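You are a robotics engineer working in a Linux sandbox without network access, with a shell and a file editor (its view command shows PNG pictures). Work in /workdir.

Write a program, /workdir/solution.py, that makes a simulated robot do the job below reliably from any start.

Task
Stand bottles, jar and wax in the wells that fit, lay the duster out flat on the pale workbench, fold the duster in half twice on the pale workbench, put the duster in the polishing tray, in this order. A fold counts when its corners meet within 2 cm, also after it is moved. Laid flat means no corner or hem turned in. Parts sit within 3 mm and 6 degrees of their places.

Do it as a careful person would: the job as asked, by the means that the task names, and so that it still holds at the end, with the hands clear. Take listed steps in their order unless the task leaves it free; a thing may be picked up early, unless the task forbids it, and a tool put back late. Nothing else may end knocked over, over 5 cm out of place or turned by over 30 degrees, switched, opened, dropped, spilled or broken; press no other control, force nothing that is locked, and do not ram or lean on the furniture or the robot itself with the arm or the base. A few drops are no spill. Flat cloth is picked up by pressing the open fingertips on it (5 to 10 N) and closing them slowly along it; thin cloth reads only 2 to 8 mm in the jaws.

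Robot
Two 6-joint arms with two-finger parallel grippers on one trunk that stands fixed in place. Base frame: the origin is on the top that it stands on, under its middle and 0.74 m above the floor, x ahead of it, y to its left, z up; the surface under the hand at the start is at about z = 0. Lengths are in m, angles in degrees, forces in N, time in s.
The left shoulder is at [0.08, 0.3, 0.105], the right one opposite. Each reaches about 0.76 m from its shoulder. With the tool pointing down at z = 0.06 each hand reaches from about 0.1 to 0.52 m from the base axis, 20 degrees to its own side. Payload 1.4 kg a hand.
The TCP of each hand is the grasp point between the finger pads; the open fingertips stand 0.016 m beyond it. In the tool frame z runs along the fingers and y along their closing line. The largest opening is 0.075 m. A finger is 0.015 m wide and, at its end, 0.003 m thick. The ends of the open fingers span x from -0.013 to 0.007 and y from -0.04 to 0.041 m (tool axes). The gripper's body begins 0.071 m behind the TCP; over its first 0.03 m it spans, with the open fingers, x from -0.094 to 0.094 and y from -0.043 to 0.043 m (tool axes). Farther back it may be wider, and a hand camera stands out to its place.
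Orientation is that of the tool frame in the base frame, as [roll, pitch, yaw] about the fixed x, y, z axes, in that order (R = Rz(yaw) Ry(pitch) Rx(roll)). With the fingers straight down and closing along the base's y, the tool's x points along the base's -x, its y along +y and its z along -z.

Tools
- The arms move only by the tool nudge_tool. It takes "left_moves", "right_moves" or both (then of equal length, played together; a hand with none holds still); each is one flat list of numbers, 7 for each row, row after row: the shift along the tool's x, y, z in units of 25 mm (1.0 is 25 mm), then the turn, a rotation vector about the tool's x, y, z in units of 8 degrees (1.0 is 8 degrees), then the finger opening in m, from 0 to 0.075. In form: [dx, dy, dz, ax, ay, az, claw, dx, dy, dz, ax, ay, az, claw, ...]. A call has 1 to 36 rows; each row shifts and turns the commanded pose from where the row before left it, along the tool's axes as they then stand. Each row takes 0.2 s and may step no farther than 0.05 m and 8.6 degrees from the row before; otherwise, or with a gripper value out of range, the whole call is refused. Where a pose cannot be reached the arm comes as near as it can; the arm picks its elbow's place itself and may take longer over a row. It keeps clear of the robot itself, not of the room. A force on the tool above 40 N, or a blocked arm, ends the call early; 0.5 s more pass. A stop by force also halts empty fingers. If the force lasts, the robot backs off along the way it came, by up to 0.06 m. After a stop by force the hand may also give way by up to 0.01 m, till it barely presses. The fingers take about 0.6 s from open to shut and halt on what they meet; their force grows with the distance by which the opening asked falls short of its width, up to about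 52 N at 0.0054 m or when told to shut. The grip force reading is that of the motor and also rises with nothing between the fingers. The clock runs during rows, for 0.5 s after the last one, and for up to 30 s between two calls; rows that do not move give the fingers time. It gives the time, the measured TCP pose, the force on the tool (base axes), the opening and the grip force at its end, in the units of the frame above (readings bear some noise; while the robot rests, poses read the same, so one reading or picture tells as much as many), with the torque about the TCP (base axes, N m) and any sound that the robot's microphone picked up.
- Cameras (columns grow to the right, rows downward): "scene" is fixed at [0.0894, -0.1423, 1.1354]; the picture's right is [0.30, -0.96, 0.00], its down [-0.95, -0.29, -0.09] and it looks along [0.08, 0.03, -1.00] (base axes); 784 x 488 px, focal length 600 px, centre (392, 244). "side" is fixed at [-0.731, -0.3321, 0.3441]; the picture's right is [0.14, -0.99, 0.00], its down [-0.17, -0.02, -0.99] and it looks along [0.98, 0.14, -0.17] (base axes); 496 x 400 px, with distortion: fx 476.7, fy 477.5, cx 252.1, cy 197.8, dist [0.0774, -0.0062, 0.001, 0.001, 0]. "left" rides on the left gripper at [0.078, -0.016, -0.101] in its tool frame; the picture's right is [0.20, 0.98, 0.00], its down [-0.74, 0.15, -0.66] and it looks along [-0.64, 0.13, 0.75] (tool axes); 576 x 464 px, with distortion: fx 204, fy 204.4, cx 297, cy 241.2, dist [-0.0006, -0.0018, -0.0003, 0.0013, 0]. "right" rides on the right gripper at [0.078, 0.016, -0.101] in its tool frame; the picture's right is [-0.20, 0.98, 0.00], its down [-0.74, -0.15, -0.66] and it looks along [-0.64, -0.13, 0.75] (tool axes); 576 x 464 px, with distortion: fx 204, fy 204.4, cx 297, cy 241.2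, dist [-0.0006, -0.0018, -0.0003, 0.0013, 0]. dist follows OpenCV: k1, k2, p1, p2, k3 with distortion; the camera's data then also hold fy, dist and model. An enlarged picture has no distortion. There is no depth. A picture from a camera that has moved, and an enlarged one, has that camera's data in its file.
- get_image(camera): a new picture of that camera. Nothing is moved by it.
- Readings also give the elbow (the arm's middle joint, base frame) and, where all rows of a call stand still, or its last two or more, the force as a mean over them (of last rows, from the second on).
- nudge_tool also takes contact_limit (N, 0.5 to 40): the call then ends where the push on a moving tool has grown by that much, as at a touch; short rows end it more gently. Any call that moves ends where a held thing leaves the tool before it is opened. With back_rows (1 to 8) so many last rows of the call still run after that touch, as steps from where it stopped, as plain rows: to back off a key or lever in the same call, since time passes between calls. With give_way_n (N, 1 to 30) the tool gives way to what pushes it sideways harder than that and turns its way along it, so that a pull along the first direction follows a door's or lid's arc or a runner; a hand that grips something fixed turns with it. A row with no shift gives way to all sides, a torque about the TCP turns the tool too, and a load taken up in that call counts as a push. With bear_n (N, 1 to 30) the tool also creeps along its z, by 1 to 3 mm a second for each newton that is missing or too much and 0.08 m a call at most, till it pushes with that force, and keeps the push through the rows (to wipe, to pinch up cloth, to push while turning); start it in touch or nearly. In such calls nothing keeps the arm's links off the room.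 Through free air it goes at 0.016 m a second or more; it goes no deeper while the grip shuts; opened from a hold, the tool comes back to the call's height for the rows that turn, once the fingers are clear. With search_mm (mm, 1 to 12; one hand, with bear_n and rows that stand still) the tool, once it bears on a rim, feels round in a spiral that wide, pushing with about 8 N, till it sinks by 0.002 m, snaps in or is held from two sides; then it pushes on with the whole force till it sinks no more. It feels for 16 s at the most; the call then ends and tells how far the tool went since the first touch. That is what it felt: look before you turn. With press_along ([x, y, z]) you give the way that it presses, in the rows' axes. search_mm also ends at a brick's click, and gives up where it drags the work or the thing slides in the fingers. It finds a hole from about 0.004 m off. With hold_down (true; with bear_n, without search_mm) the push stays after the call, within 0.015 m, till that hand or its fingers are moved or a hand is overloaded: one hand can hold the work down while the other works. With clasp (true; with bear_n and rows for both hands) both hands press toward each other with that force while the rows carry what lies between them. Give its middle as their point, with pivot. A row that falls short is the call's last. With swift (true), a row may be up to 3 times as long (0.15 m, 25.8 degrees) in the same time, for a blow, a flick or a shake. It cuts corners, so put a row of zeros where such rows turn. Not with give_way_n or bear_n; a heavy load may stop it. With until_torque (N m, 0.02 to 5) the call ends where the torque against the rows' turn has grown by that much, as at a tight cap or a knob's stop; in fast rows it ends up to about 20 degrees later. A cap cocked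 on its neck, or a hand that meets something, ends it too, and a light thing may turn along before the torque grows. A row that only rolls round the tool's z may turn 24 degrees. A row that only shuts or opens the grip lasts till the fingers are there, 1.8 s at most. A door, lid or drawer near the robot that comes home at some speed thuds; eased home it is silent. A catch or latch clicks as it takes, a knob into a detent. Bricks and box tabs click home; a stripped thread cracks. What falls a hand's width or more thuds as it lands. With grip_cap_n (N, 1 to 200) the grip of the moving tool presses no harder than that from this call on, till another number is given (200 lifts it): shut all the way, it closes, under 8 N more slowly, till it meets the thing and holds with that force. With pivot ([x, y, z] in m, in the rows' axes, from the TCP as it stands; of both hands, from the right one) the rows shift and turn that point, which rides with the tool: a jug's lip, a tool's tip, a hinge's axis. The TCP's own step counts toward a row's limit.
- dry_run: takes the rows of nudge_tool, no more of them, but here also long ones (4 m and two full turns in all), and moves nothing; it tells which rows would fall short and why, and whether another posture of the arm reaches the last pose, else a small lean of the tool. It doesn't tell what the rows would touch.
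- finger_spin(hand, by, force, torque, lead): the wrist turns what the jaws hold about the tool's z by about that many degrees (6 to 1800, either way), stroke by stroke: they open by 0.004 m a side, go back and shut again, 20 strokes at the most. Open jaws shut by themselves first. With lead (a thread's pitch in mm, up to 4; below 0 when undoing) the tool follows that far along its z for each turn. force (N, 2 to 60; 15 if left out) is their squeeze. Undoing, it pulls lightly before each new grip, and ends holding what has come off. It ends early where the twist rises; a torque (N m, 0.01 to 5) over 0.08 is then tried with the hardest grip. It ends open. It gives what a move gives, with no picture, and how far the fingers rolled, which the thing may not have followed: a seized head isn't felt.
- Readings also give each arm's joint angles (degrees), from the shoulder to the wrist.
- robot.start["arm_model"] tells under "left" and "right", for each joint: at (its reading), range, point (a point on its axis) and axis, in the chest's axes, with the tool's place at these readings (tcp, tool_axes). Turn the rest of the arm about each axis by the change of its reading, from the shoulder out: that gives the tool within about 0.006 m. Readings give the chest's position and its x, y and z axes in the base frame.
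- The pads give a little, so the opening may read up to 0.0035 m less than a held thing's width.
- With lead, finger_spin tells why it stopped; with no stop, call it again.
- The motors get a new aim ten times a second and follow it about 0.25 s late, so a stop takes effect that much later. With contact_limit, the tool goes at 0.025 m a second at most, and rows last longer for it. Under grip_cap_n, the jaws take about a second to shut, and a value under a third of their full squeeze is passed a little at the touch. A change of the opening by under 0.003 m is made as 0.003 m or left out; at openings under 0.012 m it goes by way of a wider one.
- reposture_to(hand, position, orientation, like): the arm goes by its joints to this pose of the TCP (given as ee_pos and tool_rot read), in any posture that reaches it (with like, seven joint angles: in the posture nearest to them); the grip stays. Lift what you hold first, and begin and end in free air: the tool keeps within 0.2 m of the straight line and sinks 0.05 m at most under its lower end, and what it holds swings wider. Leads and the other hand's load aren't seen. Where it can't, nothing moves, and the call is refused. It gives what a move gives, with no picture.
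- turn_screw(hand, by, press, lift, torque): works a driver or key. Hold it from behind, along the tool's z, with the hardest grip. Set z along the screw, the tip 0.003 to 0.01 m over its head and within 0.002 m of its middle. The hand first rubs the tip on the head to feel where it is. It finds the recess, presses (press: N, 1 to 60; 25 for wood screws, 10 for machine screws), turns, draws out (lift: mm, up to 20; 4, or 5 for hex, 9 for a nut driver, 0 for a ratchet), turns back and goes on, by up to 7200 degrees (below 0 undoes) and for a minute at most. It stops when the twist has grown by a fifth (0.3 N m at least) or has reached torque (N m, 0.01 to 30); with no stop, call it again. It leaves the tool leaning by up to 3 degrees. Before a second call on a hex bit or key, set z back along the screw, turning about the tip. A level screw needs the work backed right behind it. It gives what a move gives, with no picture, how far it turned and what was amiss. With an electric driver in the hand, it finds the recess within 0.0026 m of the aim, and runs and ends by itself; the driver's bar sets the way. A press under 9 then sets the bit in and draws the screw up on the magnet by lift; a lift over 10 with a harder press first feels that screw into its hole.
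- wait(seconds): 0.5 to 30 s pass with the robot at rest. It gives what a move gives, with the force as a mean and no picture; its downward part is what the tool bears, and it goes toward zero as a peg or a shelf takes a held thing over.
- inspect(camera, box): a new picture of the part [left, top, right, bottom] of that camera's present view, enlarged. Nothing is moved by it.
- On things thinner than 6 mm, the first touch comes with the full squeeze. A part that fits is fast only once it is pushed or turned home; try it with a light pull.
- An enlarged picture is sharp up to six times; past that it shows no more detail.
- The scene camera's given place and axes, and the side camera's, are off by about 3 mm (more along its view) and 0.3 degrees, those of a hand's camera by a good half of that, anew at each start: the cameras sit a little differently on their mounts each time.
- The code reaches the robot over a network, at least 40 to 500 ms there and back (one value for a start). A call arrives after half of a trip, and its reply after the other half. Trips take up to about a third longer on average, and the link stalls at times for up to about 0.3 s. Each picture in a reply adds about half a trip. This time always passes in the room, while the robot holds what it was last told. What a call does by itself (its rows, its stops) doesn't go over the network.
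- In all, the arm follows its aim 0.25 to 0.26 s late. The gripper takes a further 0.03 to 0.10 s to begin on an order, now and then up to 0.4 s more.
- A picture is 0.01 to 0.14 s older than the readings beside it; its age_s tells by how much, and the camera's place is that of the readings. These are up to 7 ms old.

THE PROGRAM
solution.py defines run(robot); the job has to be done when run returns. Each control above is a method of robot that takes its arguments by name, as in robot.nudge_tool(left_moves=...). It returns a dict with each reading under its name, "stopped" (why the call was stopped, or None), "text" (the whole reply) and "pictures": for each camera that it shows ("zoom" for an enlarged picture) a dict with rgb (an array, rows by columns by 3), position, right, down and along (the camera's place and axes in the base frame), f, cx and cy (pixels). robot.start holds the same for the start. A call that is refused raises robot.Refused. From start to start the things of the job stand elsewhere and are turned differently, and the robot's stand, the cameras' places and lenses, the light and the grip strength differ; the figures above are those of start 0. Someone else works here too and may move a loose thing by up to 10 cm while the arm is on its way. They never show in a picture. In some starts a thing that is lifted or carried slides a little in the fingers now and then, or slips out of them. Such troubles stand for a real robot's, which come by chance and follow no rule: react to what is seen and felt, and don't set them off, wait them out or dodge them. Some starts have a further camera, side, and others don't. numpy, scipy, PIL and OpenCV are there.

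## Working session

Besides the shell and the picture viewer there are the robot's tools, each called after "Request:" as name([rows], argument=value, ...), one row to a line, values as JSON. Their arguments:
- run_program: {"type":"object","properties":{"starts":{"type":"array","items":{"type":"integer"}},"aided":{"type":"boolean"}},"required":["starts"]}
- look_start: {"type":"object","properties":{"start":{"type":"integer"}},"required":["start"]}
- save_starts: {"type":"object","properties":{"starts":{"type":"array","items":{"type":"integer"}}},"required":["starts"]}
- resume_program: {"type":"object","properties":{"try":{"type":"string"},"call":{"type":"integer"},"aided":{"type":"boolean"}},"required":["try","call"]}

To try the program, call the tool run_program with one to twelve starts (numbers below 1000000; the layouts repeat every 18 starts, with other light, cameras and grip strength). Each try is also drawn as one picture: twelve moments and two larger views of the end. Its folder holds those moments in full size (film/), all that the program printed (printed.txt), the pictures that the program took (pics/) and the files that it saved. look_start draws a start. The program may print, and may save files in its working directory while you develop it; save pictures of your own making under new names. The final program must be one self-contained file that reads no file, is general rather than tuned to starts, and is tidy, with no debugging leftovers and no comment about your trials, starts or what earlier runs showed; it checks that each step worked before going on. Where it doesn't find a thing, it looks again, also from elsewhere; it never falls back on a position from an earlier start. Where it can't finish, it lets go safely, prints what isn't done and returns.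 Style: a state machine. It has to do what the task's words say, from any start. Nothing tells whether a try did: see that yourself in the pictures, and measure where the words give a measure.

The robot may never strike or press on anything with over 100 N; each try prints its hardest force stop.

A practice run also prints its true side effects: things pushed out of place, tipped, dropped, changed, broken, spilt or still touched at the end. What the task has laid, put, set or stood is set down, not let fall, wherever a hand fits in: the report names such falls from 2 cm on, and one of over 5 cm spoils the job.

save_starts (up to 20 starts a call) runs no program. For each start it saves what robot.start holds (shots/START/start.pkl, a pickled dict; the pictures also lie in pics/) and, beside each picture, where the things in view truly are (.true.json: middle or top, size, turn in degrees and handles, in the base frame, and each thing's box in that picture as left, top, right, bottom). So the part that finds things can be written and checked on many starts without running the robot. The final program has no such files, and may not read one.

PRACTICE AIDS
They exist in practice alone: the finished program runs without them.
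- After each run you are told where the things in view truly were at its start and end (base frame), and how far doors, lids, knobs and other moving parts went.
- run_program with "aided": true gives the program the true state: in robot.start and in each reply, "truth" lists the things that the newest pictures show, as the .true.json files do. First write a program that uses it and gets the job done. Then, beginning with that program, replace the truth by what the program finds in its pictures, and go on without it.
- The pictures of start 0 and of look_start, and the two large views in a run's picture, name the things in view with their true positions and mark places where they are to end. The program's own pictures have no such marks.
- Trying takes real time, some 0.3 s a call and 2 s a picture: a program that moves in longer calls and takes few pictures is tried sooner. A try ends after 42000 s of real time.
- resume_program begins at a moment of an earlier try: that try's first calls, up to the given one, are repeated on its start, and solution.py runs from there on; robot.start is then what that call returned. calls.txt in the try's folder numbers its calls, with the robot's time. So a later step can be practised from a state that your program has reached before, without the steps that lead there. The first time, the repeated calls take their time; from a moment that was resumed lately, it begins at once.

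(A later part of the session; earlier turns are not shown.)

View /workdir/view/m.png

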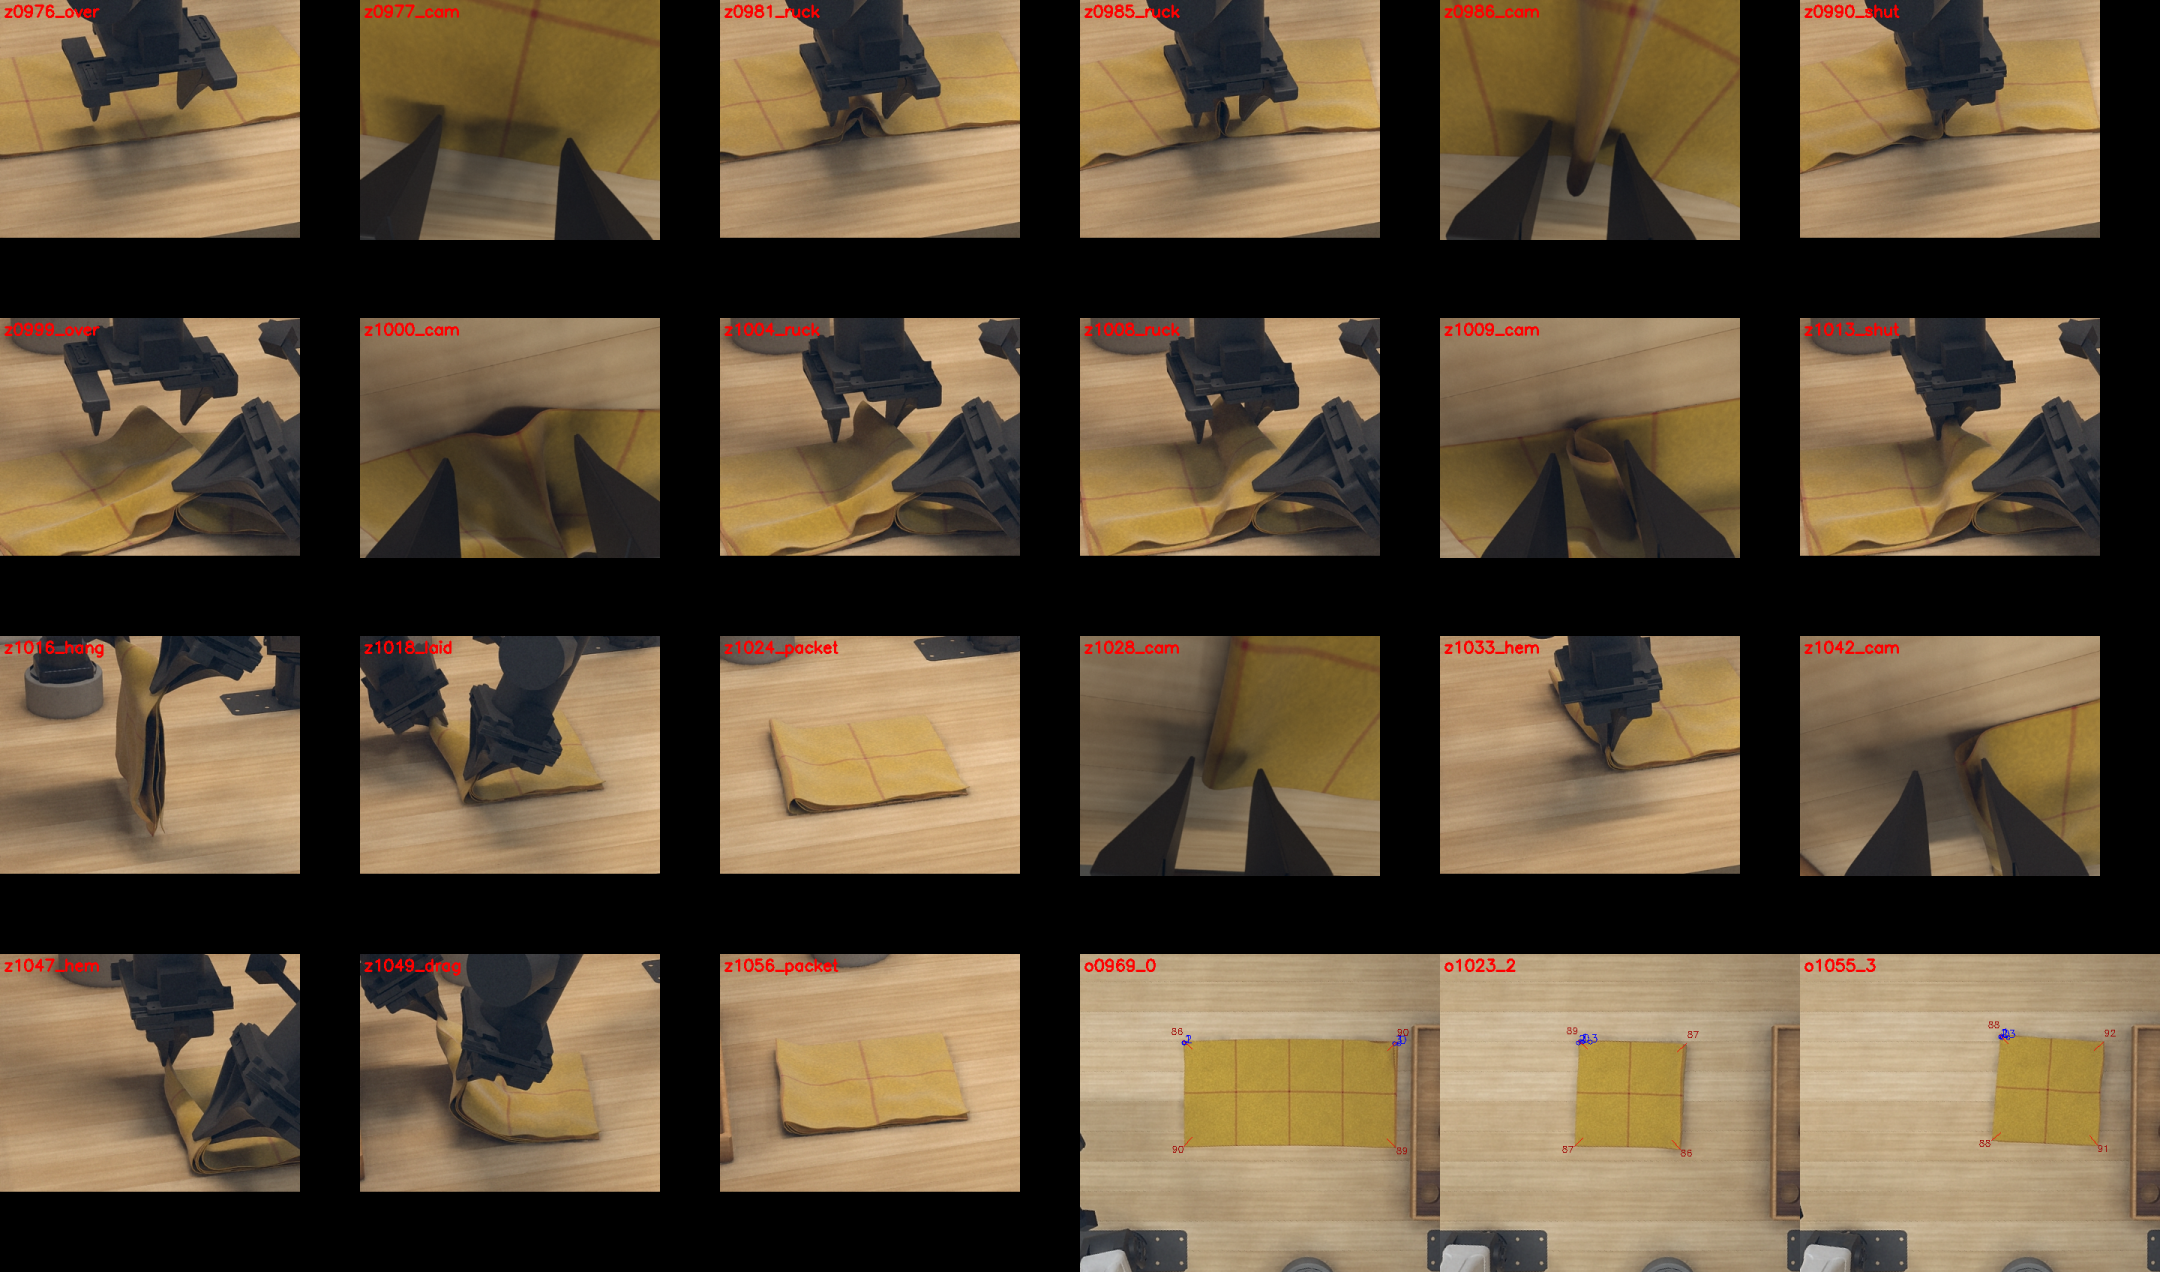

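```bash
cd /workdir; ls; wc -l parts/*.py dev/*.py
```

```text
dev
parts
pics
runs
shots
solution.py
start0
view
   150 parts/10_base.py
   257 parts/20_arm.py
   261 parts/30_tray.py
   189 parts/40_room.py
   107 parts/50_slide.py
   104 parts/60_cloth.py
   198 parts/70_hands.py
    16 dev/arm1.py
    48 dev/arm2.py
    27 dev/ba.py
     4 dev/build.py
    20 dev/cal1.py
    17 dev/cam.py
  1266 dev/core.py
    88 dev/ex.py
    49 dev/exp.py
    98 dev/f2.py
    34 dev/h.py
    57 dev/kin.py
    83 dev/lib.py
    12 dev/mont.py
     9 dev/mv.py
    31 dev/off.py
   109 dev/sp.py
    12 dev/t1.py
     8 dev/t2.py
    11 dev/t3.py
     6 dev/t4.py
    25 dev/t5.py
    10 dev/t6.py
     9 dev/t7.py
    16 dev/t8.py
   104 dev/tray.py
  3435 total
```

```bash
cd /workdir; cat parts/10_base.py parts/20_arm.py
```

```text
"""Stand four containers in their wells, spread and fold a duster, and put it in the tray."""
import itertools

import cv2
import numpy as np
from scipy import ndimage
from scipy.optimize import least_squares

# ------------------------------------------------------------------ geometry

UP = np.array([0.0, 0.0, 1.0])


class Setback(Exception):
    """A step did not work out; the state machine decides what follows."""


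def vec(*parts):
    return np.hstack(parts).astype(float)


def unit(v):
    v = np.asarray(v, float)
    return v / (np.linalg.norm(v) + 1e-12)


def dist(a, b):
    return float(np.linalg.norm(np.asarray(a, float) - b))


def wrap(angle, period=360.0):
    return (angle + period / 2) % period - period / 2


def heading(v):
    return float(np.degrees(np.arctan2(v[1], v[0])))


def toward(angle):
    return np.array([np.cos(np.radians(angle)), np.sin(np.radians(angle))])


def rot_x(angle):
    c, s = np.cos(np.radians(angle)), np.sin(np.radians(angle))
    return np.array([[1, 0, 0], [0, c, -s], [0, s, c]])


def rot_y(angle):
    c, s = np.cos(np.radians(angle)), np.sin(np.radians(angle))
    return np.array([[c, 0, s], [0, 1, 0], [-s, 0, c]])


def rot_z(angle):
    c, s = np.cos(np.radians(angle)), np.sin(np.radians(angle))
    return np.array([[c, -s, 0], [s, c, 0], [0, 0, 1]])


def rot(vector):
    """Rotation matrix of a rotation vector in degrees."""
    return cv2.Rodrigues(np.radians(np.asarray(vector, float)))[0]


def rotvec(R):
    """Rotation vector of a rotation matrix, in degrees."""
    axis = np.array([R[2, 1] - R[1, 2], R[0, 2] - R[2, 0], R[1, 0] - R[0, 1]]) / 2
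    sine = np.linalg.norm(axis)
    return axis * np.degrees(np.arctan2(sine, (np.trace(R) - 1) / 2)) / max(sine, 1e-12)


def upright(yaw):
    """Tool pointing straight down, its camera looking along the heading yaw."""
    return rot_z(yaw) @ np.diag([-1.0, 1.0, -1.0])


def leaning(yaw, lean, lean_heading):
    """As upright, with the fingertips swung out by lean toward lean_heading."""
    return rot_z(lean_heading) @ rot_y(-lean) @ upright(yaw - lean_heading)


# ------------------------------------------------------------------- cameras

def project(cam, points):
    d = np.asarray(points, float) - cam["position"]
    z = np.maximum(d @ cam["along"], 1e-4)
    x, y = d @ cam["right"] / z, d @ cam["down"] / z
    if cam.get("dist") is not None:
        k1, k2, p1, p2, k3 = cam["dist"]
        xs, ys = np.clip(x, -2, 2), np.clip(y, -2, 2)
        r2 = xs * xs + ys * ys
        gain = 1 + r2 * (k1 + r2 * (k2 + r2 * k3))
        x, y = (x * gain + 2 * p1 * xs * ys + p2 * (r2 + 2 * xs * xs),
                y * gain + p1 * (r2 + 2 * ys * ys) + 2 * p2 * xs * ys)
    return np.stack([cam["f"] * x + cam["cx"], cam.get("fy", cam["f"]) * y + cam["cy"]], -1)


def in_picture(cam, pixels, border=0):
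    rows, cols = cam["rgb"].shape[:2]
    return ((pixels > border) & (pixels < [cols - border, rows - border])).all(-1)


def sample(image, pixels):
    """Image values at pixel places given in an array of any shape."""
    shape = pixels.shape[:-1]
    flat = (pixels.reshape(-1, 2) - 0.5).astype(np.float32)
    count = len(flat)
    flat = np.vstack([flat, np.zeros((1000 - count % 1000, 2), np.float32)]).reshape(-1, 1000, 2)
    values = cv2.remap(image, flat[..., 0], flat[..., 1], cv2.INTER_LINEAR, borderMode=cv2.BORDER_REPLICATE)
    return values.reshape(-1, *image.shape[2:])[:count].reshape(*shape, *image.shape[2:])


def carried(cam, R, shift):
    """The camera after the rigid motion x -> R x + shift."""
    return dict(cam, position=R @ cam["position"] + shift,
                right=R @ cam["right"], down=R @ cam["down"], along=R @ cam["along"])


def nudged(cam, change, pivot):
    """The camera shifted (mm) and turned (degrees) about a pivot."""
    R = rot(change[3:])
    return carried(cam, R, pivot - R @ pivot + change[:3] / 1000)


class Grid:
    """A top-down raster of part of the bench; rows run along x, columns along y."""

    def __init__(self, low, high, cell):
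        self.low, self.cell = np.array(low, float), cell
        self.shape = tuple(np.ceil((np.array(high) - low) / cell).astype(int))

    def places(self):
        return self.place(np.moveaxis(np.indices(self.shape), 0, -1))

    def place(self, index):
        return self.low + np.asarray(index) * self.cell

    def index(self, place):
        return (np.asarray(place)[..., :2] - self.low) / self.cell

    def read(self, raster, place):
        i = np.clip(np.rint(self.index(place)).astype(int), 0, np.array(self.shape) - 1)
        return raster[i[..., 0], i[..., 1]]

    def picture(self, cam, z=0.0):
        """The camera's picture laid on the plane z, and which cells it covers."""
        points = np.dstack([self.places(), np.full(self.shape, z)])
        pixels = project(cam, points)
        shrink = self.cell * cam["f"] / max(cam["position"][2], 0.1)
        rgb = cv2.GaussianBlur(cam["rgb"], (0, 0), 0.4 * shrink) if shrink > 1.5 else cam["rgb"]
        return sample(rgb, pixels), in_picture(cam, pixels, 1)


# ---------------------------------------------------------------------- arms

UPPER_ARM, FOREARM, FOREARM_BEND, WRIST = 0.264, 0.2523, 13.76, 0.0738
WRIST_TO_TCP = np.array([0.044, 0.0, 0.1667])
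FINGERTIP = np.array([-0.003, 0.0, 0.016])
JOINT_LOW = np.array([-140.0, -80.0, 26.0, -83.0, -80.0, -113.0])
JOINT_HIGH = np.array([140.0, 112.0, 168.0, 83.0, 80.0, 113.0])
OPEN = 0.075
# Spread of the errors that an arm is calibrated for: joint zeros (degrees), base shift (mm),
# base tilt (degrees), elbow sag (degrees per metre of lever), camera mount (mm, degrees).
ERROR_SPREAD = vec([0.4, 0.5, 1.0, 3, 2.5, 3], [10, 8, 3], [0.25, 0.25], [2.0], [1.7] * 3, [0.2] * 3)


def chain(axis, q):
    """TCP, tool axes and the places of shoulder, elbow, wrist and hand for joint angles q."""
    turn = rot_z(q[0])
    shoulder = axis + 0.02 * turn[:, 0]
    elbow = shoulder + UPPER_ARM * turn @ rot_y(q[1])[:, 2]
    wrist = elbow + FOREARM * turn @ rot_y(q[1] + q[2] - FOREARM_BEND)[:, 2]
    pitch = turn @ rot_y(q[1] + q[2] + q[3])
    hand = wrist + WRIST * pitch[:, 2]
    R = pitch @ rot_x(q[4]) @ rot_z(q[5])
    return hand + R @ WRIST_TO_TCP, R, (shoulder, elbow, wrist, hand)


def solve_chain(axis, p, R):
    """Joint angles for a pose; where it is too far, the elbow's angle lies beyond its limit."""
    hand = p - R @ WRIST_TO_TCP - axis
    yaw = heading(hand)
    local = rot_z(-yaw) @ R
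    swing = np.degrees(np.arcsin(np.clip(-local[1, 2], -1, 1)))
    pitch = wrap(heading([local[2, 2], local[0, 2]]) - 120) + 120
    roll = heading((rot_x(-swing) @ rot_y(-pitch) @ local)[:, 0])
    out, up = vec(np.hypot(hand[0], hand[1]) - 0.02, hand[2]) - WRIST * toward(pitch)[::-1]
    cosine = (out ** 2 + up ** 2 - UPPER_ARM ** 2 - FOREARM ** 2) / (2 * UPPER_ARM * FOREARM)
    bend = np.degrees(np.arccos(np.clip(cosine, -1, 1))) - 200 * max(cosine - 1, 0)
    shoulder = heading([up, out]) - heading(vec(UPPER_ARM, 0) + FOREARM * toward(bend))
    return vec(yaw, shoulder, bend + FOREARM_BEND, pitch - shoulder - bend - FOREARM_BEND, swing, roll)


def slack(q):
    """Degrees that the nearest joint has left to its limit."""
    return float(min((q - JOINT_LOW).min(), (JOINT_HIGH - q).min()))


class Arm:
    """One arm, commanded in true poses; its calibration turns them into motor poses."""

    def __init__(self, rig, name):
        self.rig, self.name = rig, name
        self.side = 1 if name == "left" else -1
        self.axis = np.array([0.06, 0.3 * self.side, 0.105])
        self.errors = np.zeros(len(ERROR_SPREAD))
        self.sightings = []
        self.calibrated = self.holding = False
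        self.attitude = 0.0, 0.0
        self.width = self.reading("width")
        self.aim = p, R = self.motor_pose()
        self.camera = carried(rig.reply["pictures"][name], R.T, -R.T @ p)
        self.rest = None, None

    def reading(self, what):
        return self.rig.reply[f"{self.name}_{what}"]

    def motor_pose(self):
        roll, pitch, yaw = self.reading("tool_rot")
        return vec(self.reading("ee_pos")), rot_z(yaw) @ rot_y(pitch) @ rot_x(roll)

    def motor_joints(self, pose=None):
        return solve_chain(self.axis, *(pose or self.motor_pose()))

    def bearing(self, place):
        return heading(np.asarray(place)[:2] - self.axis[:2])

    def radius(self, place):
        return dist(np.asarray(place)[:2], self.axis[:2])

    @staticmethod
    def joint_errors(q, errors):
        lever = FOREARM * np.sin(np.radians(q[1] + q[2] - FOREARM_BEND)) + 0.1 * np.sin(np.radians(q[1:4].sum()))
        return errors[:6] + vec(0, 0, errors[11] * (lever - 0.25), 0, 0, 0)

    def true_pose(self, q, errors=None):
        errors = self.errors if errors is None else errors
        p, R, _ = chain(self.axis, q + self.joint_errors(q, errors))
        tilt = rot(vec(errors[9:11], 0))
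        return self.axis + tilt @ (p - self.axis) + errors[6:9] / 1000, tilt @ R

    def joints_for(self, p, R):
        untilt = rot(vec(-self.errors[9:11], 0))
        q = solve_chain(self.axis, self.axis + untilt @ (p - self.errors[6:9] / 1000 - self.axis), untilt @ R)
        return q - self.joint_errors(q, self.errors)

    def pose(self):
        return self.true_pose(self.motor_joints())

    def aimed(self):
        return self.true_pose(self.motor_joints(self.aim))

    def tip(self):
        p, R = self.pose()
        return p + R @ FINGERTIP

    def true_camera(self, cam, q, errors=None):
        """A picture of this hand's camera with the camera put where it truly was."""
        errors = self.errors if errors is None else errors
        p0, R0, _ = chain(self.axis, q)
        p, R = self.true_pose(q, errors)
        turn = R @ rot(errors[15:18]) @ R0.T
        offset = R0.T @ (cam["position"] - p0) + errors[12:15] / 1000
        return carried(cam, turn, p + R @ offset - turn @ cam["position"])

    def learn(self, cam, q, seen, covariance):
        """Add a measured place of the hand camera and fit the arm's errors to all so far."""
        bare = [{k: c[k] for k in ("position", "right", "down", "along")} for c in (cam, seen)]
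        weight = np.linalg.inv(np.linalg.cholesky(covariance + np.diag([0.6] * 3 + [0.04] * 3)))
        self.sightings.append((bare[0], q, bare[1], weight))
        self.errors = least_squares(self.misfit, self.errors, loss="soft_l1", f_scale=2.0,
                                    x_scale=ERROR_SPREAD).x

    def misfit(self, errors):
        parts = [errors / ERROR_SPREAD]
        for cam, q, seen, weight in self.sightings:
            model = self.true_camera(cam, q, errors)
            turn = sum(np.outer(model[k], seen[k]) for k in ("right", "down", "along"))
            parts.append(weight @ vec(1000 * (model["position"] - seen["position"]), rotvec(turn)))
        return np.concatenate(parts)

    def spheres(self, q, width):
        """Centres and radii of balls that enclose the arm; the fingers' ten come first."""
        p, R = self.true_pose(q)
        shoulder, elbow, wrist, hand = chain(self.axis, q)[2]
        crank = elbow + 0.06 * rot_z(q[0]) @ rot_y(q[1] + q[2] - 90)[:, 2]
        finger = [(-0.003, 0.002, 0.008, 0.008), (-0.012, 0.005, -0.012, 0.014), (-0.008, 0.01, -0.036, 0.015),
                  (-0.04, 0.01, -0.035, 0.016), (-0.078, 0.01, -0.05, 0.016)]
        balls = [(x, s * (width / 2 + y), z, r) for x, y, z, r in finger for s in (-1, 1)]
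        balls += [(x, y, -0.08, 0.026) for x in (-0.02, -0.07) for y in (-0.02, 0.02)]
        balls += [(0.085, -0.016 * self.side, -0.105, 0.02), (0.035, 0, -0.115, 0.015), (-0.044, 0, -0.12, 0.035)]
        balls = np.array(balls)
        motor = hand - 0.066 * rot_z(q[0]) @ rot_y(q[1:4].sum())[:, 0]
        links = [motor, hand, wrist, elbow, crank]
        links += [a + (b - a) * t for a, b in ((shoulder, elbow), (crank, wrist)) for t in (0.25, 0.5, 0.75)]
        return (np.vstack([p + balls[:, :3] @ R.T, links]),
                vec(balls[:, 3], 0.043, 0.045, 0.05, 0.055, 0.045, [0.04] * 6))

    def resting_spheres(self):
        if self.rest[0] is not self.aim:
            self.rest = self.aim, self.spheres(self.motor_joints(self.aim), OPEN)
        return self.rest[1]

    def sweep(self, q0, q1):
        """Joint angles, one set for each row, along a straight line in joint space."""
        poses = [chain(self.axis, q0 + (q1 - q0) * k / 8)[:2] for k in range(9)]
        longest = max(max(dist(a[0], b[0]) / 0.044, np.linalg.norm(rotvec(a[1].T @ b[1])) / 8)
                      for a, b in zip(poses, poses[1:]))
        count = int(max(1, np.ceil(8 * longest)))
        return [q0 + (q1 - q0) * k / count for k in range(1, count + 1)]

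    def rows(self, path, widths):
        rows, (p0, R0) = [], self.aim
        for q, self.width in zip(path, widths):
            p1, R1, _ = chain(self.axis, q)
            rows += vec(R0.T @ (p1 - p0) / 0.025, rotvec(R0.T @ R1) / 8, self.width).tolist()
            p0, R0 = p1, R1
        return rows

    def play(self, path, width=None, **options):
        return self.rig.play([self], [path], width, **options)

    def follow(self, poses, **options):
        return self.rig.follow([self], [[pose] for pose in poses], **options)

    def shift(self, by, **options):
        return self.rig.shift([self], by, **options)

    def hold(self, width=None, rows=1, **options):
        return self.rig.hold([self], width, rows, **options)

    def settle(self, p, R):
        self.rig.settle([self], [(p, R)])


def lines(arms, stations, step, turn):
    """For each arm the joint angles, row by row, along straight lines through its poses."""
    paths, last = [[] for _ in arms], [arm.aimed() for arm in arms]
    for poses in stations:
        moves = [(p1 - p0, rotvec(R0.T @ R1)) for (p0, R0), (p1, R1) in zip(last, poses)]
        count = int(np.ceil(max(max(np.linalg.norm(d) / step, np.linalg.norm(w) / turn, 1) for d, w in moves)))
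        for arm, path, (p, R), (d, w) in zip(arms, paths, last, moves):
            path += [arm.joints_for(p + d * k / count, R @ rot(w * k / count)) for k in range(1, count + 1)]
        last = poses
    return paths


class Rig:
    """The robot's calls, with the last readings kept."""

    def __init__(self, robot):
        self.robot, self.reply = robot, robot.start
        self.scene = robot.start["pictures"]["scene"]
        self.arms = [Arm(self, "left"), Arm(self, "right")]

    def other(self, arm):
        return self.arms[arm is self.arms[0]]

    def play(self, arms, paths, width=None, **options):
        """Run joint paths of equal length together; gives why they were stopped, or None."""
        if min(slack(q) for path in paths for q in path) < -2:
            raise Setback("a pose on the way is out of reach")
        widths = [np.broadcast_to(arm.width if width is None else width, len(paths[0])) for arm in arms]
        for first in range(0, len(paths[0]), 36):
            parts = [path[first:first + 36] for path in paths]
            moves = {f"{arm.name}_moves": arm.rows(part, w[first:]) for arm, part, w in zip(arms, parts, widths)}
            self.reply = self.robot.nudge_tool(**moves, **options)
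            stopped = self.reply["stopped"] or ("out of reach" if "out of reach" in self.reply["text"] else None)
            free = not stopped and not {"bear_n", "give_way_n"} & set(options)
            for arm, part in zip(arms, parts):
                arm.aim = chain(arm.axis, part[-1])[:2] if free else arm.motor_pose()
            if stopped:
                return stopped
        return None

    def follow(self, arms, stations, step=0.04, turn=7.5, **options):
        return self.play(arms, lines(arms, stations, step, turn), **options)

    def shift(self, arms, by, **options):
        return self.follow(arms, [[(p + by, R) for p, R in (arm.aimed() for arm in arms)]], **options)

    def hold(self, arms, width=None, rows=1, **options):
        """Stand still, with a new opening if one is given."""
        return self.play(arms, [[arm.motor_joints(arm.aim)] * rows for arm in arms], width, **options)

    def settle(self, arms, poses):
        """Take out what the soft joints leave between the tools and their poses."""
        for _ in range(3):
            if all(dist(p, now) < 0.001 and np.linalg.norm(rotvec(axes.T @ R)) < 0.7
                   for (p, R), (now, axes) in zip(poses, (arm.pose() for arm in arms))):
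                break
            for arm in arms:
                arm.aim = arm.motor_pose()
            self.follow(arms, [poses])

    def wait(self, seconds):
        self.reply = self.robot.wait(seconds=seconds)

    def picture(self, camera):
        return self.robot.get_image(camera=camera)["pictures"][camera]

    def close_up(self, camera, view, points, pad=4):
        """An enlarged picture of the part of a view that holds the points."""
        size = np.array(view["rgb"].shape[1::-1])
        pixels = project(view, points)
        low = np.clip(pixels.min(0) - pad, 0, size - 24)
        high = np.clip(pixels.max(0) + pad, low + 24, size)
        return self.robot.inspect(camera=camera, box=[int(v) for v in (*low, *high)])["pictures"]["zoom"]
```

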